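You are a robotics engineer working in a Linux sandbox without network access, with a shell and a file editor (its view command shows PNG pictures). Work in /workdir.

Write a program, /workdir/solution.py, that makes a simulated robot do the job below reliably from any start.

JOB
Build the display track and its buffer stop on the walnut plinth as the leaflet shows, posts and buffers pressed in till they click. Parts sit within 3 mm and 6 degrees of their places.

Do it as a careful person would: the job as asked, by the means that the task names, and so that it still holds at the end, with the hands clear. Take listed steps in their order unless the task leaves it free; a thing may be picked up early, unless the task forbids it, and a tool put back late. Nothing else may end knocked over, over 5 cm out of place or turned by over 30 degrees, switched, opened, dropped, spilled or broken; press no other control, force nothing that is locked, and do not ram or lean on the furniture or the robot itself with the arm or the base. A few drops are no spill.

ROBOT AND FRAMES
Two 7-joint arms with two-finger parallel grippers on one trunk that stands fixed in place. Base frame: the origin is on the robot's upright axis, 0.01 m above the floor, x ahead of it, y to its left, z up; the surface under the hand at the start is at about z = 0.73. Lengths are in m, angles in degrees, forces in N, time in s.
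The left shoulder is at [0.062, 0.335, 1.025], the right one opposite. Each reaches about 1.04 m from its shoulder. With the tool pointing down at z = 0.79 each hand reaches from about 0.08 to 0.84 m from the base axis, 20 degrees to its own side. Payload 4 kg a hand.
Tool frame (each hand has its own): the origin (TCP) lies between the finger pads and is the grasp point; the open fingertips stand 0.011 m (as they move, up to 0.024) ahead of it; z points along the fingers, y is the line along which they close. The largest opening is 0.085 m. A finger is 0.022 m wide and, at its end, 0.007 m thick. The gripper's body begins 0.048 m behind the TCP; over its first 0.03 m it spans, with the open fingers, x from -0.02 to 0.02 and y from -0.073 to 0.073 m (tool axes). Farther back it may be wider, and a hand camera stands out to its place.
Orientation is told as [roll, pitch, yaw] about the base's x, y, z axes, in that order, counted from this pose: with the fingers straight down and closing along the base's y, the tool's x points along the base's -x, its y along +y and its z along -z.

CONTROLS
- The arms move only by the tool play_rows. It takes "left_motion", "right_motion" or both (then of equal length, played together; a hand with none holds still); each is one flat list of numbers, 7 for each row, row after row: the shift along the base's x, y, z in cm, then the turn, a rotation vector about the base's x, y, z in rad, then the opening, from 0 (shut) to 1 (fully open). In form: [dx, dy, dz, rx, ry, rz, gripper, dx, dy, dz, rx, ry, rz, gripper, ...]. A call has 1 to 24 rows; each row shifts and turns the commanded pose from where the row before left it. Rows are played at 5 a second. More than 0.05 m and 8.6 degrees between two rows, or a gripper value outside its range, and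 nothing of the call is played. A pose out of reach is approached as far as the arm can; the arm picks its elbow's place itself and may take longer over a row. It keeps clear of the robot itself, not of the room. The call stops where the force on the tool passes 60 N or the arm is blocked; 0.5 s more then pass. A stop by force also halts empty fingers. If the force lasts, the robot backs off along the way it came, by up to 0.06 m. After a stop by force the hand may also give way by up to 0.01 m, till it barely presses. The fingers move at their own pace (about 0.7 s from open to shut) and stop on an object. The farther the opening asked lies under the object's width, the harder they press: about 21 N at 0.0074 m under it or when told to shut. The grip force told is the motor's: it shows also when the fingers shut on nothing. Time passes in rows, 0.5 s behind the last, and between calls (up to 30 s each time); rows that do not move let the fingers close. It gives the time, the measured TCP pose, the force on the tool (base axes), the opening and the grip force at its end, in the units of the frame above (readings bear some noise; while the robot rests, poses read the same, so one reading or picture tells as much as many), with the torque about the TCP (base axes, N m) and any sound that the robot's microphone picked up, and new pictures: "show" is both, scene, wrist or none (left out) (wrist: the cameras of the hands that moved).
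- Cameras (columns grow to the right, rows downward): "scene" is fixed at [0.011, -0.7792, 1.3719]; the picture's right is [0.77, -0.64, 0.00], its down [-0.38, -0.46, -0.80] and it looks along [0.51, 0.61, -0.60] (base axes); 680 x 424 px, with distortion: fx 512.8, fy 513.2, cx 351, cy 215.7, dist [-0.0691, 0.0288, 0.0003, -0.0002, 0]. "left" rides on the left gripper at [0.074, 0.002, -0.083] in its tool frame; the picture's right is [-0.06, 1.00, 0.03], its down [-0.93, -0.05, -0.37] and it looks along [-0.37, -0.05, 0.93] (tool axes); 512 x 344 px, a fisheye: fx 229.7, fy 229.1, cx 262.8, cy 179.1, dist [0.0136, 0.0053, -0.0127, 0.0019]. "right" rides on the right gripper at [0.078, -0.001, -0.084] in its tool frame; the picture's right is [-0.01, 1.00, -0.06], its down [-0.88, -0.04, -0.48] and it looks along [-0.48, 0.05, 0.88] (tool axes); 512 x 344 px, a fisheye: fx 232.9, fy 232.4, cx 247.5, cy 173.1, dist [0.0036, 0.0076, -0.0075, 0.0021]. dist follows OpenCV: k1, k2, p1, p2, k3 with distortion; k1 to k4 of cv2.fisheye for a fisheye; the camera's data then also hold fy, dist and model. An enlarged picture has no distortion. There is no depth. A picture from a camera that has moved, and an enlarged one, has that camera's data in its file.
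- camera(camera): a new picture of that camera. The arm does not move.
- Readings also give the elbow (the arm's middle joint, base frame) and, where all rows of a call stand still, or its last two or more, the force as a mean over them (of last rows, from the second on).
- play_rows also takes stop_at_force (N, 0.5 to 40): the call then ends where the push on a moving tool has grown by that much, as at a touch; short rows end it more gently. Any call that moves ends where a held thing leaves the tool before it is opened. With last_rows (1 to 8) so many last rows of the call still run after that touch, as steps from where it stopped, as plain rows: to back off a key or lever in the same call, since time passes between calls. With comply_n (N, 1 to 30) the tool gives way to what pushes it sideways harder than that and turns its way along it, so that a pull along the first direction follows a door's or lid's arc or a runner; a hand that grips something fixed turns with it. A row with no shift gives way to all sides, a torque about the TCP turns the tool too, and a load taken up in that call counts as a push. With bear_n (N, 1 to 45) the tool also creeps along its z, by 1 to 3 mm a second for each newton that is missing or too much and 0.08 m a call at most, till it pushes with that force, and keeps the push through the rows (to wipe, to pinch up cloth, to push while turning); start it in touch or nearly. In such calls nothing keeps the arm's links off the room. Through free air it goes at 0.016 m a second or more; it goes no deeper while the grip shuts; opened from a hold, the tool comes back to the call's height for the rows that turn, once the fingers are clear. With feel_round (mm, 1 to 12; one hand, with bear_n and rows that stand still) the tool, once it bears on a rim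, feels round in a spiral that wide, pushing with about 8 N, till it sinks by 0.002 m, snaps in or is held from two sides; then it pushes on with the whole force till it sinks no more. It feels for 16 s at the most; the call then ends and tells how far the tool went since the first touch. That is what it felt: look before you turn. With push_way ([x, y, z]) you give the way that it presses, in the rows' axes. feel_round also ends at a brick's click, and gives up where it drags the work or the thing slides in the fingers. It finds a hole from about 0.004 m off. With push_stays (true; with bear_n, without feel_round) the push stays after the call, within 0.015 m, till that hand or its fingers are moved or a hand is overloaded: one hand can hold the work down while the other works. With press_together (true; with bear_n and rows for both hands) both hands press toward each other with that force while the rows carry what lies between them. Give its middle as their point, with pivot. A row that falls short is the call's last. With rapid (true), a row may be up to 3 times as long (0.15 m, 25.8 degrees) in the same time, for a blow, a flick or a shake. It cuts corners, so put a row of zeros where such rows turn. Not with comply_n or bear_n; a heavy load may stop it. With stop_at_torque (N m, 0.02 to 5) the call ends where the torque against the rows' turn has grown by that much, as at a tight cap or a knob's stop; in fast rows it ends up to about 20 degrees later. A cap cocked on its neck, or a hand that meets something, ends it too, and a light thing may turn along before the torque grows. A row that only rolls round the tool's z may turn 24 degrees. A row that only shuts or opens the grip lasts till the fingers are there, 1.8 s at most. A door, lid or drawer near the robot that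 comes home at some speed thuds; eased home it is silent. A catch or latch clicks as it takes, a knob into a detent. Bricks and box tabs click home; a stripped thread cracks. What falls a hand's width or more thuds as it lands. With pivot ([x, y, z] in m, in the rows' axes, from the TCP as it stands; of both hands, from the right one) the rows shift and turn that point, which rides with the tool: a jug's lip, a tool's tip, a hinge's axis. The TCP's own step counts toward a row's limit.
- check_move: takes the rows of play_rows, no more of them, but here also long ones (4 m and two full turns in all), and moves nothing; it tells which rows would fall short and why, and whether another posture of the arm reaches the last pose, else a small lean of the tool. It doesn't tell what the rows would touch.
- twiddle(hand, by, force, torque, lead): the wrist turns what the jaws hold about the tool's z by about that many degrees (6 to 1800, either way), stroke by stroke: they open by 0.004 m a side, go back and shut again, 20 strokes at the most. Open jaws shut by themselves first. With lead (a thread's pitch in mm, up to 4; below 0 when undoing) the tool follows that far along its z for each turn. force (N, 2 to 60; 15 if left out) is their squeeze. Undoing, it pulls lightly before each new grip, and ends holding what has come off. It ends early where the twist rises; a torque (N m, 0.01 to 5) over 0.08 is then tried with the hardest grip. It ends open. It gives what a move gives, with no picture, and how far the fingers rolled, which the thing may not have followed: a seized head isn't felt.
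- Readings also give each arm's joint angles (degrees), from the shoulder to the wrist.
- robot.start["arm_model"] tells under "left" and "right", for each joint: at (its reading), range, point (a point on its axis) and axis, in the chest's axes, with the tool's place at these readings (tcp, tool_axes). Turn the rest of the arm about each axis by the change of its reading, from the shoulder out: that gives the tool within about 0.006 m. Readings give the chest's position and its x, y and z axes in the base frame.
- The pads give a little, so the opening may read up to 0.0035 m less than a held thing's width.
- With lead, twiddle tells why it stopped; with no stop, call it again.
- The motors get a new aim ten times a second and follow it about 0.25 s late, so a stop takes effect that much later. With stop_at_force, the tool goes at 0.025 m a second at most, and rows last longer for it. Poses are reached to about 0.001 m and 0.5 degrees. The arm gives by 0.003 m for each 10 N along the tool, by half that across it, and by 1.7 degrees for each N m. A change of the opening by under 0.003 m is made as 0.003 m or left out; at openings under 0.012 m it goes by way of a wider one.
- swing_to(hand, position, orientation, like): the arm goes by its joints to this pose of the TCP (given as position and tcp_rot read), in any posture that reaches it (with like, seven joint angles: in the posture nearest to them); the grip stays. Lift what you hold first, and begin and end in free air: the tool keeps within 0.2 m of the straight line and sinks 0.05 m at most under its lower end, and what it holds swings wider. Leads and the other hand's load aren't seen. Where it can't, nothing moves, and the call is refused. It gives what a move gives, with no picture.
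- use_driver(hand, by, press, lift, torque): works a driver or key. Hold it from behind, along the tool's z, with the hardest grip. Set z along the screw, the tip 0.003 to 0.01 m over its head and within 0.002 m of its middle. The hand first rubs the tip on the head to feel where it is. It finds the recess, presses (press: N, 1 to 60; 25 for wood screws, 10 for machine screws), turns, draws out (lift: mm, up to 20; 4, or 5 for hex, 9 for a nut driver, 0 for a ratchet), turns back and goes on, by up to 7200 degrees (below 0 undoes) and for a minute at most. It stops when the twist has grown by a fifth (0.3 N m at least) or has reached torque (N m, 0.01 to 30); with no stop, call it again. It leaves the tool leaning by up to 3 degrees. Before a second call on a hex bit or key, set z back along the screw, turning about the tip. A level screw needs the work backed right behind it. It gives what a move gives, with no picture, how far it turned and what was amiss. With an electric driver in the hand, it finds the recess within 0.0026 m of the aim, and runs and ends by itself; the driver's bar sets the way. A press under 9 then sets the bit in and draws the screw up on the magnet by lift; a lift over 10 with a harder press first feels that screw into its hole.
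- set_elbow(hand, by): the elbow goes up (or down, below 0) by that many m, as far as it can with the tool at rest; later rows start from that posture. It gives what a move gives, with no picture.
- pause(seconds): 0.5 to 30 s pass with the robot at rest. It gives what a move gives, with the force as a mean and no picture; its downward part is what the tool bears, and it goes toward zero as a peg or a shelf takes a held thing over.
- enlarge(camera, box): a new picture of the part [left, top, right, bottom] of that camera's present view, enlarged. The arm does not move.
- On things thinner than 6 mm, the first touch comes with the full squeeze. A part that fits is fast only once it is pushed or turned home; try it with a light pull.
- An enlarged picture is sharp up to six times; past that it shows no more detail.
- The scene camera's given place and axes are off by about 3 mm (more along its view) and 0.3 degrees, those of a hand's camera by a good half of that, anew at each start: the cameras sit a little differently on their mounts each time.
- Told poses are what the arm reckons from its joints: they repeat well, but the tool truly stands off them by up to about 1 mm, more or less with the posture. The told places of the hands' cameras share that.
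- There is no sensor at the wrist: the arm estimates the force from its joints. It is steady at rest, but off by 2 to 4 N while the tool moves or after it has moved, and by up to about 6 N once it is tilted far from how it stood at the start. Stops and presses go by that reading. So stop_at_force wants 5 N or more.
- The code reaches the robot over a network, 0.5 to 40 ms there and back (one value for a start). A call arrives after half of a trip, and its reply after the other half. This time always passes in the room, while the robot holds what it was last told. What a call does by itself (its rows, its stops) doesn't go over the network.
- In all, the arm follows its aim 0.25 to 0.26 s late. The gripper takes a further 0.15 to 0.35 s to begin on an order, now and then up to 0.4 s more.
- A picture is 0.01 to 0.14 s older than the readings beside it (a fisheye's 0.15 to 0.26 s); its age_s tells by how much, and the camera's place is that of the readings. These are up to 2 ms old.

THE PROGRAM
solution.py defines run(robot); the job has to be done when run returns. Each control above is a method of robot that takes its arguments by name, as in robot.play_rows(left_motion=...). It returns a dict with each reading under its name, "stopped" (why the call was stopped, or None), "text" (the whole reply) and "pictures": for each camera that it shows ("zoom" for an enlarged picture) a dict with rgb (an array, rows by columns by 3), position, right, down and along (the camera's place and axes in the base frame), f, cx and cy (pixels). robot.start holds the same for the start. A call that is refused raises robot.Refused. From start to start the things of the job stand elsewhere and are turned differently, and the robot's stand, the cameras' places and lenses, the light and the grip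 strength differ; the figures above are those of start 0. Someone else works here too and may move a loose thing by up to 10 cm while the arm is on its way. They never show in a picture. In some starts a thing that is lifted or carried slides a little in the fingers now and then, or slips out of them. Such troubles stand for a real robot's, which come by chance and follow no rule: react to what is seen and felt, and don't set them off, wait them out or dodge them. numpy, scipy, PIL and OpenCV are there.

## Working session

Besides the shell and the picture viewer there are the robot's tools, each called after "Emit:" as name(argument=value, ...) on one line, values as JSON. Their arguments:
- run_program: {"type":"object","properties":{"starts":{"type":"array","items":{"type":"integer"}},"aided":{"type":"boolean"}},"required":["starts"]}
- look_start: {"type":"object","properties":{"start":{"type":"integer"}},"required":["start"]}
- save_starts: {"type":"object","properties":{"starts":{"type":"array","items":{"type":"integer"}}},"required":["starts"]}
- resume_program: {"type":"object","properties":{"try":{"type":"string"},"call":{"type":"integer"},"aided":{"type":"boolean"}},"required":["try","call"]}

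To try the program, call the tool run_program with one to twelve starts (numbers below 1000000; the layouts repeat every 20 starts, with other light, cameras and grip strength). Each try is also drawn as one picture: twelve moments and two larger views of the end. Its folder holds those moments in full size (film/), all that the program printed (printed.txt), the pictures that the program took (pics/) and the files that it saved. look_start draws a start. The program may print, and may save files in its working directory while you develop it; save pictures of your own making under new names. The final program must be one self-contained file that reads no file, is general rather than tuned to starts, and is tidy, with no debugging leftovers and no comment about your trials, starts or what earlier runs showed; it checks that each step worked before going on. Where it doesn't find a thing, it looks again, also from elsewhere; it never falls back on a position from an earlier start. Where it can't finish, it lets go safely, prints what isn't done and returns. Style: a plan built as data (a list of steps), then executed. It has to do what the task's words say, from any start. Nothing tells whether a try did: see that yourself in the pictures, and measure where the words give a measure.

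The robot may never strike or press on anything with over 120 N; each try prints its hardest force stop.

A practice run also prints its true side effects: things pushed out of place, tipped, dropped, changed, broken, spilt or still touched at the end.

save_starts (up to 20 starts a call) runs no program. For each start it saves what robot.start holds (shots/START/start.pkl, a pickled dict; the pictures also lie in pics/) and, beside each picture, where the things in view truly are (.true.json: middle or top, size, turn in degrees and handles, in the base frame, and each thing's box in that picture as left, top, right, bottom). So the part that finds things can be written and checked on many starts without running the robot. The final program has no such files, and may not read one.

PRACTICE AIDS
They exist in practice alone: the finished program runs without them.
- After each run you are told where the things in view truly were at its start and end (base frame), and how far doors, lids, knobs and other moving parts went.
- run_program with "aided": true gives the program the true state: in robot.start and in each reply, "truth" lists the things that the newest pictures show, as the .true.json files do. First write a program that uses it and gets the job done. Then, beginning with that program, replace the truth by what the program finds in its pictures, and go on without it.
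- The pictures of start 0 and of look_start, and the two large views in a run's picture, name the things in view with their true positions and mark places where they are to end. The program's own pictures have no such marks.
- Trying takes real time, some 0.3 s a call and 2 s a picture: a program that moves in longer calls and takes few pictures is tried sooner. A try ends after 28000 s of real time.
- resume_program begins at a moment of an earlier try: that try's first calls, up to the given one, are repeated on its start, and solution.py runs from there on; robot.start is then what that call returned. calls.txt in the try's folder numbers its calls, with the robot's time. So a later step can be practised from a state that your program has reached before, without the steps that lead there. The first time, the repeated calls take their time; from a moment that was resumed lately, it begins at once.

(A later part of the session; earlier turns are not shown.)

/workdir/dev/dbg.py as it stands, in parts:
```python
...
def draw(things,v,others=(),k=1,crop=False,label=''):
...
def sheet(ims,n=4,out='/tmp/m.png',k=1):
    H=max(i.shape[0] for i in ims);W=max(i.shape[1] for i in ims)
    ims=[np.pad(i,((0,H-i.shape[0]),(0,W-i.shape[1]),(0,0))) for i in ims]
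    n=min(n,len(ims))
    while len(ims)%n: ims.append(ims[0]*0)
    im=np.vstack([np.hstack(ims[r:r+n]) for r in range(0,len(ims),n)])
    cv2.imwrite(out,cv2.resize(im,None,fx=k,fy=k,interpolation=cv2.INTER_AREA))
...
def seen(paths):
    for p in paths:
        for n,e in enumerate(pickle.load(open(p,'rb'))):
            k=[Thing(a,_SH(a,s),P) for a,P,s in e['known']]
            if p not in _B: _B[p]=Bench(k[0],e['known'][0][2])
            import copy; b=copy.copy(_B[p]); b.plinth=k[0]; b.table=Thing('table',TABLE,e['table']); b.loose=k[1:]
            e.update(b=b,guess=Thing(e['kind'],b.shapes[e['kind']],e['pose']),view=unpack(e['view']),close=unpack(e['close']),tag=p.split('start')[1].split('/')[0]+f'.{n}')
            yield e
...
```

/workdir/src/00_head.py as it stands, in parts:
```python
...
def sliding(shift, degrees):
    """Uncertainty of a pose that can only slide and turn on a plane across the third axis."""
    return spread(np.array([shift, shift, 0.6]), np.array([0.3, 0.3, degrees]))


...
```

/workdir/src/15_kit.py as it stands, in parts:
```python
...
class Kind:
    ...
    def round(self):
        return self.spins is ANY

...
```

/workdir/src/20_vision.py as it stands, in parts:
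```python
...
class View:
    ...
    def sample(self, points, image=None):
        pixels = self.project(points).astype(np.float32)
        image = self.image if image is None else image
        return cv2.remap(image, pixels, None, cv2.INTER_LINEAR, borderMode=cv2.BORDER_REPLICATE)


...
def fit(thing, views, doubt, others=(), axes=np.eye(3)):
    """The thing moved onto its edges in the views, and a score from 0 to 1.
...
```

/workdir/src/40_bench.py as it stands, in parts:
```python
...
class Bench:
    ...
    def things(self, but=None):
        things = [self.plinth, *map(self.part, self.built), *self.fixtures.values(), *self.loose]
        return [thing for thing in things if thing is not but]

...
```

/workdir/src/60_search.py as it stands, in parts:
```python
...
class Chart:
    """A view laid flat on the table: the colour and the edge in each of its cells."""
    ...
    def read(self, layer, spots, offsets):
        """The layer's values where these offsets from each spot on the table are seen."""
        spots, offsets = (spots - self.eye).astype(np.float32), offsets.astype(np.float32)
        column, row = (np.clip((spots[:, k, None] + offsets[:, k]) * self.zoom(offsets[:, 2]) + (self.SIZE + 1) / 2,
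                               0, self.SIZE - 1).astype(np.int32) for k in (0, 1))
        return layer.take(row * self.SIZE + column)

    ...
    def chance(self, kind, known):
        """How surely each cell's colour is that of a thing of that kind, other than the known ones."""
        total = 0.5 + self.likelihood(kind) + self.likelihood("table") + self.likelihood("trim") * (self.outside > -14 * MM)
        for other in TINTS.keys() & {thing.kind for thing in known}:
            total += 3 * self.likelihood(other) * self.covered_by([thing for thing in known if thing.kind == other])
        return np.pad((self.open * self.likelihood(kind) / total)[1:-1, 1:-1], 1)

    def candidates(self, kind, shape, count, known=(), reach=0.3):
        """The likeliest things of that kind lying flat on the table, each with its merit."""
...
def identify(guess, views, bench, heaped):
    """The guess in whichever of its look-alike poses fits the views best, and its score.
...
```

Emit:
run_program(starts=[2,4,5,6,10,11,14,16], aided=true)

```text
start 2: the program ran to its end; ended at 100 s after 81 calls; force stops 0; side effects: none; picture: runs/012_start2/film.png
truly, at the start (base frame, m): walnut track plinth middle [0.598, 0.121, 0.759], turned -79.0 degrees; oak sleeper middle [0.529, 0.376, 0.757], turned -156.0 degrees; oak sleeper middle [0.528, -0.151, 0.757], turned -143.0 degrees; oak sleeper middle [0.424, 0.377, 0.757], turned -89.0 degrees; oak sleeper middle [0.39, 0.466, 0.757], turned -79.0 degrees; oak sleeper middle [0.519, 0.497, 0.757], turned 113.0 degrees; oak sleeper middle [0.712, 0.378, 0.757], turned -76.0 degrees; black rail middle [0.445, 0.049, 0.764], turned -70.0 degrees; black rail middle [0.482, 0.063, 0.764], turned -70.0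 degrees; red stop beam middle [0.68, 0.456, 0.756], turned 6.0 degrees; brass stop lantern middle [0.848, -0.12, 0.768], turned -137.0 degrees; buffer stop post middle [0.646, -0.194, 0.795], turned 109.0 degrees; buffer stop post middle [0.701, -0.175, 0.795], turned 109.0 degrees; black buffer middle [0.604, -0.264, 0.757], turned -17.0 degrees; black buffer middle [0.544, -0.255, 0.757], turned 67.0 degrees; grooved rail holder middle [0.463, 0.056, 0.755], turned -70.0 degrees
truly, at the end (base frame, m): walnut track plinth middle [0.598, 0.121, 0.759], turned -79.0 degrees; oak sleeper middle [0.529, 0.376, 0.757], turned -156.0 degrees; oak sleeper middle [0.528, -0.151, 0.757], turned -143.0 degrees; oak sleeper middle [0.424, 0.377, 0.757], turned -89.0 degrees; oak sleeper middle [0.39, 0.466, 0.757], turned -79.0 degrees; oak sleeper middle [0.519, 0.497, 0.757], turned 113.0 degrees; oak sleeper middle [0.712, 0.378, 0.757], turned -76.0 degrees; black rail middle [0.445, 0.049, 0.764], turned -70.0 degrees; black rail middle [0.482, 0.063, 0.764], turned -70.0 degrees; red stop beam middle [0.68, 0.456, 0.756], turned 6.0 degrees; brass stop lantern middle [0.848, -0.12, 0.768], turned -137.0 degrees; buffer stop post middle [0.646, -0.194, 0.795], turned 109.0 degrees; buffer stop post middle [0.701, -0.175, 0.795], turned 109.0 degrees; black buffer middle [0.604, -0.264, 0.757], turned -17.0 degrees; black buffer middle [0.544, -0.255, 0.757], turned 67.0 degrees; walnut valve chest middle [0.51, 0.606, 0.768], turned -37.0 degrees

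start 4: the program ran to its end; ended at 89 s after 89 calls; force stops 0; side effects: none; picture: runs/012_start4/film.png
truly, at the start (base frame, m): walnut track plinth middle [0.65, -0.141, 0.754], turned -97.0 degrees; oak sleeper middle [0.581, 0.145, 0.752], turned 83.0 degrees; oak sleeper middle [0.586, 0.1, 0.752], turned 90.0 degrees; oak sleeper middle [0.674, 0.223, 0.752], turned 59.0 degrees; oak sleeper middle [0.721, 0.104, 0.752], turned -117.0 degrees; oak sleeper middle [0.802, 0.211, 0.752], turned 124.0 degrees; oak sleeper middle [0.693, 0.346, 0.752], turned -101.0 degrees; black rail middle [0.505, -0.057, 0.759], turned -103.0 degrees; black rail middle [0.543, -0.065, 0.759], turned -103.0 degrees; red stop beam middle [0.424, -0.423, 0.751], turned -89.0 degrees; brass stop lantern middle [0.822, -0.407, 0.763], turned 61.0 degrees; buffer stop post middle [0.532, -0.392, 0.789], turned 66.0 degrees; buffer stop post middle [0.584, -0.415, 0.789], turned 66.0 degrees; black buffer middle [0.764, -0.513, 0.752], turned -127.0 degrees; black buffer middle [0.666, -0.351, 0.752], turned -141.0 degrees; buffer parts holder middle [0.547, -0.429, 0.752], turned -114.0 degrees
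truly, at the end (base frame, m): walnut track plinth middle [0.65, -0.141, 0.754], turned -97.0 degrees; oak sleeper middle [0.581, 0.145, 0.752], turned 83.0 degrees; oak sleeper middle [0.586, 0.1, 0.752], turned 90.0 degrees; oak sleeper middle [0.674, 0.223, 0.752], turned 59.0 degrees; oak sleeper middle [0.721, 0.104, 0.752], turned -117.0 degrees; oak sleeper middle [0.802, 0.211, 0.752], turned 124.0 degrees; oak sleeper middle [0.693, 0.346, 0.752], turned -101.0 degrees; black rail middle [0.505, -0.057, 0.759], turned -103.0 degrees; black rail middle [0.543, -0.065, 0.759], turned -103.0 degrees; red stop beam middle [0.424, -0.423, 0.751], turned -89.0 degrees; brass stop lantern middle [0.822, -0.407, 0.763], turned 61.0 degrees; buffer stop post middle [0.532, -0.392, 0.789], turned 66.0 degrees; buffer stop post middle [0.584, -0.415, 0.789], turned 66.0 degrees; black buffer middle [0.764, -0.513, 0.752], turned -127.0 degrees; black buffer middle [0.666, -0.351, 0.752], turned -141.0 degrees; black pin cap middle [0.677, 0.39, 0.752], turned -108.0 degrees

start 5: the program ran to its end; ended at 111 s after 102 calls; force stops 0; side effects: none; picture: runs/012_start5/film.png
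truly, at the start (base frame, m): walnut track plinth middle [0.544, 0.127, 0.748], turned -76.0 degrees; oak sleeper middle [0.405, 0.362, 0.746], turned 25.0 degrees; oak sleeper middle [0.347, 0.36, 0.746], turned 37.0 degrees; oak sleeper middle [0.52, 0.533, 0.746], turned -125.0 degrees; oak sleeper middle [0.355, 0.537, 0.746], turned -65.0 degrees; oak sleeper middle [0.573, 0.456, 0.746], turned -45.0 degrees; oak sleeper middle [0.471, -0.16, 0.746], turned 77.0 degrees; black rail middle [0.629, 0.145, 0.747], turned 104.0 degrees; black rail middle [0.426, 0.126, 0.753], turned -86.0 degrees; red stop beam middle [0.382, 0.481, 0.745], turned -155.0 degrees; brass stop lantern middle [0.714, -0.076, 0.756], turned 102.0 degrees; buffer stop post middle [0.584, -0.14, 0.781], turned 104.0 degrees; buffer stop post middle [0.636, -0.127, 0.781], turned 105.0 degrees; black buffer middle [0.505, -0.063, 0.746], turned 6.0 degrees; black buffer middle [0.706, -0.131, 0.746], turned -50.0 degrees; walnut valve chest middle [0.486, 0.68, 0.758], turned -48.0 degrees
truly, at the end (base frame, m): walnut track plinth middle [0.544, 0.127, 0.748], turned -76.0 degrees; oak sleeper middle [0.405, 0.362, 0.746], turned 25.0 degrees; oak sleeper middle [0.347, 0.36, 0.746], turned 37.0 degrees; oak sleeper middle [0.52, 0.533, 0.746], turned -125.0 degrees; oak sleeper middle [0.355, 0.537, 0.746], turned -65.0 degrees; oak sleeper middle [0.573, 0.456, 0.746], turned -45.0 degrees; oak sleeper middle [0.471, -0.16, 0.746], turned 77.0 degrees; black rail middle [0.629, 0.145, 0.747], turned 104.0 degrees; black rail middle [0.426, 0.126, 0.753], turned -86.0 degrees; red stop beam middle [0.382, 0.481, 0.745], turned -155.0 degrees; brass stop lantern middle [0.714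, -0.076, 0.756], turned 102.0 degrees; buffer stop post middle [0.584, -0.14, 0.781], turned 104.0 degrees; buffer stop post middle [0.636, -0.127, 0.781], turned 105.0 degrees; black buffer middle [0.505, -0.063, 0.746], turned 6.0 degrees; black buffer middle [0.706, -0.131, 0.746], turned -50.0 degrees; display track leaflet middle [0.734, 0.187, 0.869], turned -78.0 degrees

start 6: the program ran to its end; ended at 87 s after 77 calls; force stops 0; side effects: none; picture: runs/012_start6/film.png
truly, at the start (base frame, m): walnut track plinth middle [0.526, 0.06, 0.754], turned -86.0 degrees; oak sleeper middle [0.405, 0.326, 0.752], turned -87.0 degrees; oak sleeper middle [0.446, 0.259, 0.752], turned 77.0 degrees; oak sleeper middle [0.343, 0.422, 0.752], turned -178.0 degrees; oak sleeper middle [0.486, 0.537, 0.752], turned -75.0 degrees; oak sleeper middle [0.653, 0.383, 0.752], turned -81.0 degrees; oak sleeper middle [0.541, 0.403, 0.752], turned 19.0 degrees; black rail middle [0.309, 0.098, 0.753], turned 94.0 degrees; black rail middle [0.404, 0.085, 0.758], turned -76.0 degrees; red stop beam middle [0.386, -0.174, 0.751], turned -111.0 degrees; brass stop lantern middle [0.382, -0.074, 0.762], turned 97.0 degrees; buffer stop post middle [0.61, -0.189, 0.786], turned 67.0 degrees; buffer stop post middle [0.658, -0.209, 0.786], turned 67.0 degrees; black buffer middle [0.474, -0.229, 0.752], turned -11.0 degrees; black buffer middle [0.45, -0.308, 0.752], turned -162.0 degrees; grooved rail holder middle [0.387, 0.08, 0.75], turned -76.0 degrees
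truly, at the end (base frame, m): walnut track plinth middle [0.526, 0.06, 0.754], turned -86.0 degrees; oak sleeper middle [0.405, 0.326, 0.752], turned -87.0 degrees; oak sleeper middle [0.446, 0.259, 0.752], turned 77.0 degrees; oak sleeper middle [0.343, 0.422, 0.752], turned -178.0 degrees; oak sleeper middle [0.486, 0.537, 0.752], turned -75.0 degrees; oak sleeper middle [0.653, 0.383, 0.752], turned -81.0 degrees; oak sleeper middle [0.541, 0.403, 0.752], turned 19.0 degrees; black rail middle [0.309, 0.098, 0.753], turned 94.0 degrees; black rail middle [0.404, 0.085, 0.758], turned -76.0 degrees; red stop beam middle [0.386, -0.174, 0.751], turned -111.0 degrees; brass stop lantern middle [0.382, -0.074, 0.762], turned 97.0 degrees; buffer stop post middle [0.61, -0.189, 0.786], turned 67.0 degrees; buffer stop post middle [0.658, -0.209, 0.786], turned 67.0 degrees; black buffer middle [0.474, -0.229, 0.752], turned -11.0 degrees; black buffer middle [0.45, -0.308, 0.752], turned -162.0 degrees; black pin cap middle [0.411, 0.669, 0.752], turned -143.0 degrees

start 10: the program ran to its end; ended at 137 s after 119 calls; force stops 0; side effects: none; picture: runs/012_start10/film.png
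truly, at the start (base frame, m): walnut track plinth middle [0.597, 0.127, 0.758], turned 102.0 degrees; oak sleeper middle [0.495, 0.456, 0.756], turned -103.0 degrees; oak sleeper middle [0.535, -0.285, 0.756], turned 176.0 degrees; oak sleeper middle [0.474, 0.4, 0.756], turned -78.0 degrees; oak sleeper middle [0.759, 0.37, 0.756], turned -100.0 degrees; oak sleeper middle [0.603, 0.378, 0.756], turned -79.0 degrees; oak sleeper middle [0.459, 0.341, 0.756], turned -99.0 degrees; black rail middle [0.453, 0.041, 0.763], turned -85.0 degrees; black rail middle [0.49, 0.044, 0.763], turned -85.0 degrees; red stop beam middle [0.636, 0.477, 0.755], turned -46.0 degrees; brass stop lantern middle [0.566, -0.093, 0.766], turned 125.0 degrees; buffer stop post middle [0.638, -0.18, 0.791], turned 83.0 degrees; buffer stop post middle [0.691, -0.187, 0.791], turned 83.0 degrees; black buffer middle [0.591, -0.182, 0.756], turned -111.0 degrees; black buffer middle [0.774, -0.301, 0.756], turned 75.0 degrees; black pin cap middle [0.426, 0.567, 0.756], turned -119.0 degrees
truly, at the end (base frame, m): walnut track plinth middle [0.597, 0.127, 0.758], turned 102.0 degrees; oak sleeper middle [0.495, 0.456, 0.756], turned -103.0 degrees; oak sleeper middle [0.535, -0.285, 0.756], turned 176.0 degrees; oak sleeper middle [0.474, 0.4, 0.756], turned -78.0 degrees; oak sleeper middle [0.759, 0.37, 0.756], turned -100.0 degrees; oak sleeper middle [0.603, 0.378, 0.756], turned -79.0 degrees; oak sleeper middle [0.459, 0.341, 0.756], turned -99.0 degrees; black rail middle [0.453, 0.041, 0.763], turned -85.0 degrees; black rail middle [0.49, 0.044, 0.763], turned -85.0 degrees; red stop beam middle [0.636, 0.477, 0.755], turned -46.0 degrees; brass stop lantern middle [0.566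, -0.093, 0.766], turned 125.0 degrees; buffer stop post middle [0.638, -0.18, 0.791], turned 83.0 degrees; buffer stop post middle [0.691, -0.187, 0.791], turned 83.0 degrees; black buffer middle [0.591, -0.182, 0.756], turned -111.0 degrees; black buffer middle [0.774, -0.301, 0.756], turned 75.0 degrees; grooved rail holder middle [0.472, 0.043, 0.754], turned -85.0 degrees

start 11: the program ran to its end; ended at 79 s after 77 calls; force stops 0; side effects: none; picture: runs/012_start11/film.png
truly, at the start (base frame, m): walnut track plinth middle [0.51, -0.052, 0.751], turned -100.0 degrees; oak sleeper middle [0.472, 0.272, 0.749], turned -97.0 degrees; oak sleeper middle [0.421, 0.357, 0.749], turned 147.0 degrees; oak sleeper middle [0.518, 0.39, 0.749], turned -146.0 degrees; oak sleeper middle [0.589, 0.175, 0.749], turned -134.0 degrees; oak sleeper middle [0.723, 0.185, 0.749], turned 85.0 degrees; oak sleeper middle [0.741, 0.351, 0.749], turned -105.0 degrees; black rail middle [0.313, -0.068, 0.75], turned 76.0 degrees; black rail middle [0.404, -0.016, 0.756], turned -101.0 degrees; red stop beam middle [0.318, -0.381, 0.748], turned 46.0 degrees; brass stop lantern middle [0.424, -0.44, 0.76], turned -155.0 degrees; buffer stop post middle [0.446, -0.294, 0.788], turned 86.0 degrees; buffer stop post middle [0.506, -0.299, 0.788], turned 86.0 degrees; black buffer middle [0.329, -0.226, 0.749], turned 115.0 degrees; black buffer middle [0.388, -0.258, 0.749], turned -36.0 degrees; buffer parts holder middle [0.474, -0.327, 0.749], turned -94.0 degrees
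truly, at the end (base frame, m): walnut track plinth middle [0.51, -0.052, 0.751], turned -100.0 degrees; oak sleeper middle [0.472, 0.272, 0.749], turned -97.0 degrees; oak sleeper middle [0.421, 0.357, 0.749], turned 147.0 degrees; oak sleeper middle [0.518, 0.39, 0.749], turned -146.0 degrees; oak sleeper middle [0.589, 0.175, 0.749], turned -134.0 degrees; oak sleeper middle [0.723, 0.185, 0.749], turned 85.0 degrees; oak sleeper middle [0.741, 0.351, 0.749], turned -105.0 degrees; black rail middle [0.313, -0.068, 0.75], turned 76.0 degrees; black rail middle [0.404, -0.016, 0.756], turned -101.0 degrees; red stop beam middle [0.318, -0.381, 0.748], turned 46.0 degrees; brass stop lantern middle [0.424, -0.44, 0.76], turned -155.0 degrees; buffer stop post middle [0.446, -0.294, 0.788], turned 86.0 degrees; buffer stop post middle [0.506, -0.299, 0.788], turned 86.0 degrees; black buffer middle [0.329, -0.226, 0.749], turned 115.0 degrees; black buffer middle [0.388, -0.258, 0.749], turned -36.0 degrees; black pin cap middle [0.513, 0.518, 0.748], turned -86.0 degrees

start 14: the program ran to its end; ended at 159 s after 156 calls; force stops 0; side effects: none; picture: runs/012_start14/film.png
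truly, at the start (base frame, m): walnut track plinth middle [0.467, -0.099, 0.747], turned -104.0 degrees; oak sleeper middle [0.465, 0.347, 0.745], turned -35.0 degrees; oak sleeper middle [0.395, 0.195, 0.745], turned 22.0 degrees; oak sleeper middle [0.498, 0.238, 0.745], turned -176.0 degrees; oak sleeper middle [0.521, 0.147, 0.745], turned -80.0 degrees; oak sleeper middle [0.596, 0.27, 0.745], turned -109.0 degrees; oak sleeper middle [0.58, 0.319, 0.745], turned -98.0 degrees; black rail middle [0.295, -0.046, 0.746], turned -100.0 degrees; black rail middle [0.365, -0.08, 0.752], turned -98.0 degrees; red stop beam middle [0.335, -0.389, 0.744], turned -48.0 degrees; brass stop lantern middle [0.587, -0.315, 0.755], turned -121.0 degrees; buffer stop post middle [0.471, -0.338, 0.781], turned 74.0 degrees; buffer stop post middle [0.523, -0.353, 0.781], turned 74.0 degrees; black buffer middle [0.593, -0.363, 0.745], turned -149.0 degrees; black buffer middle [0.454, -0.472, 0.745], turned -68.0 degrees; buffer parts holder middle [0.49, -0.372, 0.745], turned -106.0 degrees
truly, at the end (base frame, m): walnut track plinth middle [0.467, -0.099, 0.747], turned -104.0 degrees; oak sleeper middle [0.465, 0.347, 0.745], turned -35.0 degrees; oak sleeper middle [0.395, 0.195, 0.745], turned 22.0 degrees; oak sleeper middle [0.498, 0.238, 0.745], turned -176.0 degrees; oak sleeper middle [0.521, 0.147, 0.745], turned -80.0 degrees; oak sleeper middle [0.596, 0.27, 0.745], turned -109.0 degrees; oak sleeper middle [0.58, 0.319, 0.745], turned -98.0 degrees; black rail middle [0.295, -0.046, 0.746], turned -100.0 degrees; black rail middle [0.365, -0.08, 0.752], turned -98.0 degrees; red stop beam middle [0.335, -0.389, 0.744], turned -48.0 degrees; brass stop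 lantern middle [0.587, -0.315, 0.755], turned -121.0 degrees; buffer stop post middle [0.471, -0.338, 0.781], turned 74.0 degrees; buffer stop post middle [0.523, -0.353, 0.781], turned 74.0 degrees; black buffer middle [0.593, -0.363, 0.745], turned -149.0 degrees; black buffer middle [0.454, -0.472, 0.745], turned -68.0 degrees; walnut valve chest middle [0.623, 0.525, 0.757], turned -145.0 degrees

start 16: the program ran to its end; ended at 96 s after 91 calls; force stops 0; side effects: none; picture: runs/012_start16/film.png
truly, at the start (base frame, m): walnut track plinth middle [0.625, 0.082, 0.75], turned -76.0 degrees; oak sleeper middle [0.455, 0.174, 0.748], turned 180.0 degrees; oak sleeper middle [0.437, 0.315, 0.748], turned -88.0 degrees; oak sleeper middle [0.424, 0.395, 0.748], turned 85.0 degrees; oak sleeper middle [0.549, 0.263, 0.748], turned 104.0 degrees; oak sleeper middle [0.537, 0.461, 0.748], turned 138.0 degrees; oak sleeper middle [0.648, 0.355, 0.748], turned 83.0 degrees; black rail middle [0.474, -0.034, 0.755], turned -68.0 degrees; black rail middle [0.507, -0.02, 0.755], turned -68.0 degrees; red stop beam middle [0.572, -0.357, 0.747], turned 48.0 degrees; brass stop lantern middle [0.609, -0.226, 0.758], turned 172.0 degrees; buffer stop post middle [0.69, -0.265, 0.783], turned 108.0 degrees; buffer stop post middle [0.741, -0.248, 0.783], turned 108.0 degrees; black buffer middle [0.564, -0.181, 0.748], turned -29.0 degrees; black buffer middle [0.563, -0.265, 0.748], turned 87.0 degrees; grooved rail holder middle [0.491, -0.027, 0.747], turned -68.0 degrees
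truly, at the end (base frame, m): walnut track plinth middle [0.625, 0.082, 0.75], turned -76.0 degrees; oak sleeper middle [0.455, 0.174, 0.748], turned 180.0 degrees; oak sleeper middle [0.437, 0.315, 0.748], turned -88.0 degrees; oak sleeper middle [0.424, 0.395, 0.748], turned 85.0 degrees; oak sleeper middle [0.549, 0.263, 0.748], turned 104.0 degrees; oak sleeper middle [0.537, 0.461, 0.748], turned 138.0 degrees; oak sleeper middle [0.648, 0.355, 0.748], turned 83.0 degrees; black rail middle [0.474, -0.034, 0.755], turned -68.0 degrees; black rail middle [0.507, -0.02, 0.755], turned -68.0 degrees; red stop beam middle [0.572, -0.357, 0.747], turned 48.0 degrees; brass stop lantern middle [0.609, -0.226, 0.758], turned 172.0 degrees; buffer stop post middle [0.69, -0.265, 0.783], turned 108.0 degrees; buffer stop post middle [0.741, -0.248, 0.783], turned 108.0 degrees; black buffer middle [0.564, -0.181, 0.748], turned -29.0 degrees; black buffer middle [0.563, -0.265, 0.748], turned 87.0 degrees; walnut valve chest middle [0.523, 0.651, 0.761], turned -116.0 degrees
```

```bash
cd /workdir && for s in 2 4 5 6 10 11 14 16; do echo "== $s"; f=runs/012_start$s/trace.txt; grep -E "^(plinth|leaflet|DONE|suppressed|Traceback|  check)" $f | cut -c1-260; grep "^cal" $f | tail -8 | awk '{printf "%s ",$2}'; echo; grep -c swing runs/012_start$s/calls.txt; grep "^J" $f | awk '($7>0.54 && $11>2.5) || ($7<=0.54 && $11<3 )' | cut -c1-100; done
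```

```text
== 2
plinth 0.6533160593463148
leaflet 0.6960126340560149 0.0009900000000000002 [308.65 455.65   0.  ] [-0.    0.   -1.26]
leaflet 0.7683354233319999 0.0009900000000000002 [307.1  455.93  -0.  ] [-0.   0.  -1.9]
leaflet 0.6810512886486875 0.0009900000000000002 [305.35 455.03   0.01] [-0.   0.  -1.5]
DONE {} 1.0364316600581431 [598.7  121.56 769.01] [  0.11  -0.01 -79.27] [213.   456.    20.73] [  0.11  -0.01 -92.5 ] [([0.598, 0.121, 0.759], 1.038235294117647, -79.0)] 148.89792442321777 36.083001501
0.86 0.84 0.84 0.87 0.87 0.88 0.88 0.89 
2
J holder slot0 merit 0.00 score 0.97 d0 999 d 999.0 up [0. 0. 1.]
== 4
plinth 0.5811022673711517
leaflet 0.7901438350210522 0.0010400000000000001 [304.11 429.32  -0.  ] [ 0.  -0.   0.5]
leaflet 0.7276056810775111 0.0010300000000000003 [301.51 426.26  -0.  ] [ 0.   -0.    0.78]
leaflet 0.6043672826946981 0.0010400000000000001 [305.29 426.57  -0.01] [0.   0.   0.51]
DONE {} 1.0092956316223554 [ 649.38 -140.53  764.42] [ -0.15   0.17 -96.99] [205.   402.    20.19] [ -0.15   0.17 -87.  ] [([0.65, -0.141, 0.754], 1.0088235294117647, -97.0)] 156.70466685295105 37.349465912
0.86 0.88 0.87 0.86 0.83 0.85 0.84 0.86 
2
J holder slot0 merit 0.00 score 0.93 d0 4 d 2.6 up [0. 0. 1.]
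J post slot1 merit 0.00 score 0.30 d0 2 d 1.9 up [-0. -0.  1.]
J post slot1 merit 0.00 score 0.12 d0 2 d 2.6 up [0. 0. 1.]
J post slot1 merit 0.00 score 0.40 d0 2 d 2.4 up [-0. -0.  1.]
J post slot1 merit 0.00 score 0.29 d0 2 d 2.4 up [0. 0. 1.]
== 5
plinth 0.5879545948616179
leaflet 0.6411613755674856 0.0010400000000000001 [302.37 428.6   -0.01] [-0.   -0.   -0.38]
leaflet 0.6426032756770276 0.0009600000000000001 [302.72 445.13  -0.  ] [-0.   0.  -0.5]
leaflet 0.5165217194198395 0.00097 [303.24 443.55   0.  ] [-0.    0.   -0.14]
DONE {} 0.9500214112808489 [544.59 126.76 757.26] [  0.06  -0.07 -75.88] [201. 408.  19.] [  0.06  -0.07 -87.5 ] [([0.544, 0.127, 0.748], 0.9529411764705882, -76.0)] 173.97205519676208 41.647424268
0.76 0.84 0.73 0.85 0.79 0.85 0.73 0.85 
2
J holder slot0 merit 0.00 score 0.78 d0 999 d 999.0 up [-0.  0.  1.]
J post slot1 merit 0.00 score 0.29 d0 1 d 1.5 up [ 0. -0.  1.]
J post slot1 merit 0.00 score 0.17 d0 1 d 1.2 up [-0.  0.  1.]
J post slot1 merit 0.00 score 0.34 d0 1 d 0.9 up [-0. -0.  1.]
J post slot1 merit 0.00 score 0.15 d0 1 d 1.3 up [-0.  0.  1.]
J buffer slot0 merit 0.00 score 0.53 d0 6 d 0.4 up [ 0.98 -0.    0.19]
J rail slot0 merit 0.00 score 0.57 d0 42 d 39.8 up [-0.    0.04  1.  ]
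== 6
plinth 0.6586103544259592
leaflet 0.4808668885530765 0.00092 [303.38 441.84   0.  ] [-0.   0.  -1.3]
leaflet 0.7109324979124534 0.0009900000000000002 [308.45 429.05  -0.  ] [ 0.    0.   -0.01]
leaflet 0.6046064354753239 0.0009900000000000002 [308.31 428.18  -0.01] [0.01 0.   0.3 ]
DONE {} 0.9315857132264272 [526.85  60.46 762.57] [  0.1    0.09 -85.98] [222.   393.    18.63] [  0.1    0.09 -89.5 ] [([0.526, 0.06, 0.754], 0.9294117647058823, -86.0)] 154.69058775901794 39.716462765
0.9 0.92 0.88 0.92 0.86 0.88 0.86 0.91 
2
== 10
plinth 0.5314779865795516
leaflet 0.6386784718278902 0.00102 [307.26 431.8   -0.01] [-0.   -0.   -0.43]
leaflet 0.8221308428225164 0.00102 [306.3 430.9   0. ] [ 0.   0.  -0.1]
leaflet 0.6319884261080455 0.0010100000000000003 [305.82 431.13   0.06] [-0.    0.02 -0.17]
DONE {} 0.9593207530290712 [597.3  127.29 767.1 ] [ -0.18   0.1  101.96] [206.   494.    19.19] [-0.18  0.1  94.25] [([0.597, 0.127, 0.758], 0.9558823529411764, 102.0)] 189.056889295578 43.803394998
0.82 0.79 0.73 0.79 0.88 0.86 0.85 0.87 
2
J buffer slot0 merit 0.00 score 0.51 d0 6 d 2.5 up [ 0.98 -0.    0.19]
== 11
plinth 0.678412912442221
leaflet 0.6095609144163084 0.0010100000000000003 [305.7  432.58   0.  ] [-0.    0.    0.08]
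leaflet 0.7262808121680185 0.0010100000000000003 [304.07 428.41   0.  ] [-0.    0.    0.07]
leaflet 0.6042139468845316 0.0010100000000000003 [303.69 427.94   0.02] [0.   0.01 0.16]
DONE {} 1.075640767953068 [509.85 -51.92 761.59] [  0.11  -0.05 -99.69] [199.   424.    21.51] [  0.11  -0.05 -88.25] [([0.51, -0.052, 0.751], 1.076470588235294, -100.0)] 131.66835045814514 29.896163999
0.84 0.91 0.85 0.9 0.79 0.86 0.81 0.88 
2
J post slot1 merit 0.00 score 0.50 d0 0 d 0.6 up [-0. -0.  1.]
== 14
plinth 0.586599939527395
leaflet 0.5435654574752609 0.0009900000000000002 [297.08 455.74  -0.  ] [-0.    0.   -1.06]
leaflet 0.639749644541296 0.0009900000000000002 [297.04 450.45  -0.  ] [ 0.   0.  -0.9]
leaflet 0.5326929900524278 0.0009900000000000002 [298.32 450.57   0.01] [-0.    0.01 -0.98]
DONE {'post': 1} 0.9718910603501902 [466.85 -98.5  756.1 ] [  -0.04   -0.01 -104.35] [199.   402.    19.44] [ -0.04  -0.01 -94.5 ] [([0.467, -0.099, 0.747], 0.9676470588235294, -104.0)] 269.10093927383423 79.579067413
0.77 0.84 0.75 0.85 0.77 0.8 0.71 0.81 
2
J post slot0 merit 0.00 score 0.57 d0 246 d 267.6 up [-0.01 -1.   -0.  ]
J post slot1 merit 0.00 score 0.53 d0 1 d 1.3 up [0.01 0.01 1.  ]
J post slot1 merit 0.00 score 0.31 d0 1 d 2.7 up [-0.01 -0.01  1.  ]
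J post slot1 merit 0.00 score 0.47 d0 1 d 1.6 up [0.   0.01 1.  ]
== 16
plinth 0.6178432234329521
leaflet 0.7758158572346431 0.00102 [306.03 429.99  -0.  ] [-0.   -0.    0.02]
leaflet 0.7850271477464443 0.00102 [307.22 431.74  -0.  ] [-0.    0.   -0.01]
leaflet 0.6629649320690497 0.0010100000000000003 [307.73 431.07   0.01] [0.   0.   0.17]
DONE {} 0.9573982759253604 [624.67  81.83 758.93] [ -0.01  -0.05 -75.84] [219.   488.    19.15] [ -0.01  -0.05 -88.  ] [([0.625, 0.082, 0.75], 0.9529411764705882, -76.0)] 151.24979948997498 38.924686305
0.87 0.91 0.87 0.91 0.87 0.91 0.87 0.89 
2
J rest slot0 merit 0.00 score 0.71 d0 2 d 2.8 up [ 0. -0.  1.]
```

```bash
cd /workdir && export OMP_NUM_THREADS=1 && grep "^J" runs/012_start14/trace.txt | grep -v sleeper | cut -c1-90 | head -50; echo; grep "^J rail" runs/012_start5/trace.txt | cut -c1-90; python3 - <<'E'
exec(open('dev/dbg.py').read())
ims=[]
for e in seen(['runs/012_start14/seen.pkl']):
    if e['kind']=='post':
        b=e['b']
        t,s=fit(e['guess'],[e['close']],sliding(3,1),b.things()) if e['slotted'] else identify(e['guess'],[e['close']],b,False)
        if s>.4: ims.append(draw([t],e['close'],b.things(),label=f"{e['tag']} {s:.2f} {np.round(t.dbg,2)}"))
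for e in seen(['runs/012_start5/seen.pkl']):
    if e['kind']=='rail' and not e['slotted']:
        b=e['b']
        t,s=identify(e['guess'],[e['close']],b,False)
        if s>.4: ims.append(draw([t],e['close'],b.things(),label=f"{e['tag']} {s:.2f} {np.round(t.dbg,2)}"))
sheet(ims[:8],4,k=.9)
E
```

```text
J post slot0 merit 0.00 score 0.32 d0 530 d 532.1 up [ 1.    0.01 -0.01]
J post slot0 merit 0.00 score 0.23 d0 260 d 261.1 up [1.   0.03 0.  ]
J post slot0 merit 0.00 score 0.20 d0 303 d 305.6 up [ 1.   -0.02 -0.  ]
J beam slot0 merit 0.00 score 0.88 d0 12 d 2.5 up [-0.01  1.   -0.01]
J rest slot0 merit 0.00 score 0.81 d0 1 d 1.4 up [0. 0. 1.]
J rail slot1 merit 0.00 score 0.59 d0 1 d 1.5 up [0. 0. 1.]
J rail slot1 merit 0.00 score 0.13 d0 37 d 39.4 up [0. 0. 1.]
J rail slot0 merit 0.00 score 0.59 d0 6 d 1.7 up [-0.01  0.   -1.  ]
J lantern slot0 merit 0.00 score 0.32 d0 462 d 465.3 up [ 1.  0. -0.]
J lantern slot0 merit 0.00 score 0.36 d0 458 d 473.7 up [1. 0. 0.]
J buffer slot0 merit 0.00 score 0.16 d0 294 d 298.5 up [ 0.98 -0.    0.2 ]
J buffer slot0 merit 0.00 score 0.23 d0 498 d 499.5 up [ 0.98 -0.    0.2 ]
J buffer slot0 merit 0.00 score 0.24 d0 544 d 542.7 up [ 0.98 -0.    0.2 ]
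J post slot0 merit 0.00 score 0.57 d0 246 d 267.6 up [-0.01 -1.   -0.  ]
J post slot0 merit 0.00 score 0.25 d0 269 d 284.0 up [0. 1. 0.]
J post slot0 merit 0.00 score 0.11 d0 235 d 236.2 up [ 1.   -0.01  0.01]
J lantern slot0 merit 0.00 score 0.14 d0 118 d 115.8 up [ 1. -0. -0.]
J lantern slot0 merit 0.00 score 0.17 d0 184 d 186.3 up [ 1. -0. -0.]
J buffer slot0 merit 0.00 score 0.69 d0 1 d 0.9 up [ 0.98 -0.    0.18]
J buffer slot0 merit 0.00 score 0.32 d0 317 d 319.7 up [0.98 0.   0.2 ]
J buffer slot0 merit 0.00 score 0.14 d0 304 d 299.8 up [ 0.98 -0.    0.19]
J buffer slot0 merit 0.00 score 0.17 d0 278 d 279.2 up [ 0.98 -0.    0.2 ]
J holder slot0 merit 0.00 score 0.78 d0 3 d 1.7 up [-0.01 -0.01  1.  ]
J post slot1 merit 0.00 score 0.53 d0 1 d 1.3 up [0.01 0.01 1.  ]
J post slot1 merit 0.00 score 0.13 d0 1 d 4.4 up [-0.01 -0.01  1.  ]
J post slot1 merit 0.00 score 0.55 d0 1 d 1.3 up [0.01 0.01 1.  ]
J post slot0 merit 0.00 score 0.11 d0 185 d 186.6 up [ 1.   -0.02 -0.  ]
J post slot0 merit 0.00 score 0.10 d0 154 d 155.8 up [ 1.   -0.02 -0.01]
J post slot0 merit 0.00 score 0.00 d0 84 d 83.8 up [1. 0. 0.]
J lantern slot0 merit 0.00 score 0.69 d0 2 d 1.0 up [ 0.01 -0.    1.  ]
J buffer slot0 merit 0.00 score 0.70 d0 2 d 1.0 up [ 0.98 -0.    0.19]
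J post slot0 merit 0.00 score 0.20 d0 687 d 684.8 up [ 1.   -0.01 -0.  ]
J post slot0 merit 0.00 score 0.22 d0 616 d 618.6 up [ 1.   -0.   -0.01]
J post slot0 merit 0.00 score 0.22 d0 499 d 499.4 up [1.   0.01 0.  ]
J post slot0 merit 0.00 score 0.17 d0 803 d 805.3 up [ 1.   -0.01  0.  ]
J post slot0 merit 0.00 score 0.32 d0 494 d 497.1 up [ 1.    0.02 -0.02]
J post slot0 merit 0.00 score 0.18 d0 808 d 821.8 up [-0.   -1.    0.01]
J post slot1 merit 0.00 score 0.31 d0 1 d 2.7 up [-0.01 -0.01  1.  ]
J post slot0 merit 0.00 score 0.00 d0 30 d 30.2 up [1. 0. 0.]
J post slot0 merit 0.00 score 0.00 d0 197 d 197.2 up [1. 0. 0.]
J post slot0 merit 0.00 score 0.00 d0 241 d 241.3 up [1. 0. 0.]
J post slot0 merit 0.00 score 0.38 d0 1065 d 1064.6 up [ 1.   -0.   -0.01]
J post slot0 merit 0.00 score 0.31 d0 1016 d 1004.6 up [ 1.    0.01 -0.  ]
J post slot0 merit 0.00 score 0.38 d0 1071 d 1053.9 up [ 1.   -0.01  0.02]
J post slot0 merit 0.00 score 0.22 d0 302 d 299.4 up [1.   0.02 0.01]
J post slot0 merit 0.00 score 0.15 d0 295 d 296.7 up [ 1.   -0.01  0.  ]
J post slot1 merit 0.00 score 0.47 d0 1 d 1.6 up [0.   0.01 1.  ]
J post slot1 merit 0.00 score 0.11 d0 1 d 3.1 up [-0.01 -0.01  1.  ]
J post slot0 merit 0.00 score 0.11 d0 262 d 262.4 up [ 1.   -0.02 -0.01]
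J post slot0 merit 0.00 score 0.00 d0 93 d 93.2 up [1. 0. 0.]

J rail slot1 merit 0.00 score 0.63 d0 1 d 0.7 up [ 0. -0.  1.]
J rail slot1 merit 0.00 score 0.13 d0 36 d 38.8 up [ 0. -0.  1.]
J rail slot0 merit 0.00 score 0.14 d0 48 d 55.1 up [-0. -1.  0.]
J rail slot0 merit 0.00 score 0.35 d0 13 d 6.9 up [-0. -0.  1.]
J rail slot0 merit 0.00 score 0.27 d0 308 d 310.7 up [-0.    0.02  1.  ]
J rail slot0 merit 0.00 score 0.49 d0 41 d 43.1 up [-0.   -0.01  1.  ]
J rail slot0 merit 0.00 score 0.26 d0 42 d 40.8 up [-0.01  0.    1.  ]
J rail slot0 merit 0.00 score 0.38 d0 333 d 341.7 up [ 0.   -0.02  1.  ]
J rail slot0 merit 0.00 score 0.12 d0 286 d 288.6 up [-0.  0.  1.]
J rail slot0 merit 0.00 score 0.34 d0 485 d 497.3 up [ 0.   -0.04  1.  ]
J rail slot0 merit 0.00 score 0.19 d0 156 d 143.3 up [-0.01 -1.   -0.  ]
J rail slot0 merit 0.00 score 0.39 d0 387 d 384.1 up [ 0.   -0.04  1.  ]
J rail slot1 merit 0.00 score 0.20 d0 36 d 33.3 up [ 0. -0.  1.]
J rail slot0 merit 0.00 score 0.57 d0 42 d 39.8 up [-0.    0.04  1.  ]
```

View /tmp/m.png

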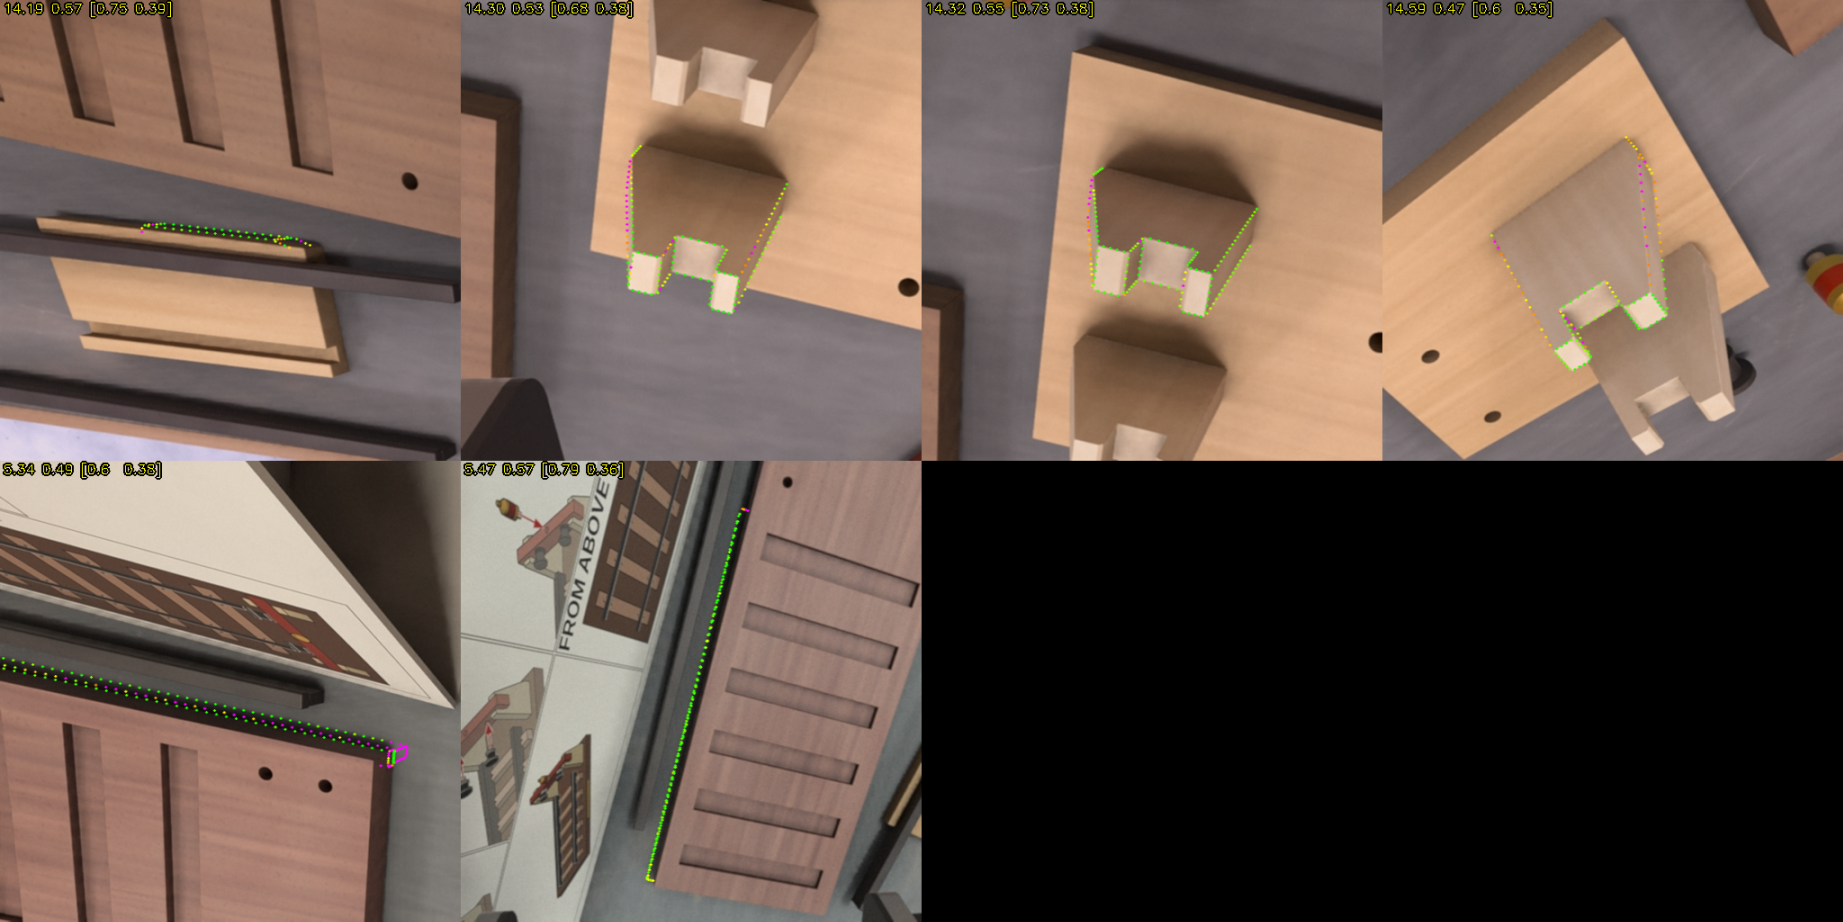

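```bash
cd /workdir && export OMP_NUM_THREADS=1 && python3 - <<'E'
exec(open('dev/dbg.py').read())
ims=[];last=None
for e in seen(['runs/012_start5/seen.pkl','runs/011_start5/seen.pkl']):
    if e['kind']=='rail' and not e['slotted']:
        v=e['view']; b=e['b']; tr=np.array([.629,.145,.747])
        if last is not None and np.allclose(last,v.eye): continue
        last=v.eye
        if np.linalg.norm((v.eye-tr)[:2])>.3: continue
        c=Chart(v,b.table,b.things())
        f=c.candidates('rail',b.shapes['rail'],6,b.things())
        print(e['tag'],v.eye,[(np.round((t.middle-tr)[:2]*1000),round(m,2)) for t,m in f])
        flat=v.sample(c.grid)[:,:,::-1].astype(np.uint8); ch=cv2.cvtColor((c.chance('rail',b.things())*255).astype(np.uint8),cv2.COLOR_GRAY2BGR)
        cx,cy=((tr-v.eye)[:2]/c.CELL+300).astype(int)
        ims.append(cv2.resize(np.hstack([i[cy-100:cy+100,cx-45:cx+45] for i in (flat,ch)]),None,fx=2.2,fy=2.2))
sheet(ims[:8],4)
E
```

```text
5.20 [0.49 0.12 1.07] [(array([  5., -49.]), np.float64(0.2)), (array([-163.,    7.]), np.float64(0.17)), (array([-191.,  -17.]), np.float64(0.16)), (array([-303.,  115.]), np.float64(0.14)), (array([-287.,  -21.]), np.float64(0.14)), (array([  13., -229.]), np.float64(0.08))]
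5.47 [0.65 0.15 1.07] [(array([-26.,  34.]), np.float64(0.39)), (array([-190.,  -18.]), np.float64(0.28)), (array([ 2., 10.]), np.float64(0.25)), (array([  6., -98.]), np.float64(0.21)), (array([-54., 294.]), np.float64(0.04)), (array([-70., 162.]), np.float64(0.04))]
5.47 [0.5  0.12 1.07] [(array([-7.,  3.]), np.float64(0.45)), (array([-191.,  -21.]), np.float64(0.18)), (array([-283.,  -49.]), np.float64(0.16)), (array([-79., 267.]), np.float64(0.08)), (array([-15.,  99.]), np.float64(0.07)), (array([-51., 131.]), np.float64(0.07))]
5.50 [0.72 0.16 1.07] [(array([ -7., -34.]), np.float64(0.39)), (array([5., 2.]), np.float64(0.37)), (array([-191.,  -14.]), np.float64(0.28)), (array([-35.,  98.]), np.float64(0.12)), (array([-179.,   34.]), np.float64(0.09)), (array([ -47., -246.]), np.float64(0.07))]
5.55 [ 0.63 -0.07  1.01] [(array([  15., -164.]), np.float64(0.13)), (array([  43., -172.]), np.float64(0.13)), (array([ 243., -232.]), np.float64(0.1)), (array([  31., -224.]), np.float64(0.1)), (array([  39., -236.]), np.float64(0.08)), (array([ 259., -228.]), np.float64(0.07))]
5.61 [0.36 0.19 1.01] [(array([-160.,    0.]), np.float64(0.36)), (array([-124., -144.]), np.float64(0.17)), (array([4., 0.]), np.float64(0.15)), (array([-192.,    0.]), np.float64(0.09)), (array([-212.,  160.]), np.float64(0.07)), (array([-68., 156.]), np.float64(0.06))]
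5.64 [0.57 0.23 1.01] [(array([-25.,  32.]), np.float64(0.26)), (array([-1.,  0.]), np.float64(0.23)), (array([  35., -132.]), np.float64(0.09)), (array([  11., -116.]), np.float64(0.06)), (array([-197.,   80.]), np.float64(0.06)), (array([-153.,  136.]), np.float64(0.06))]
```

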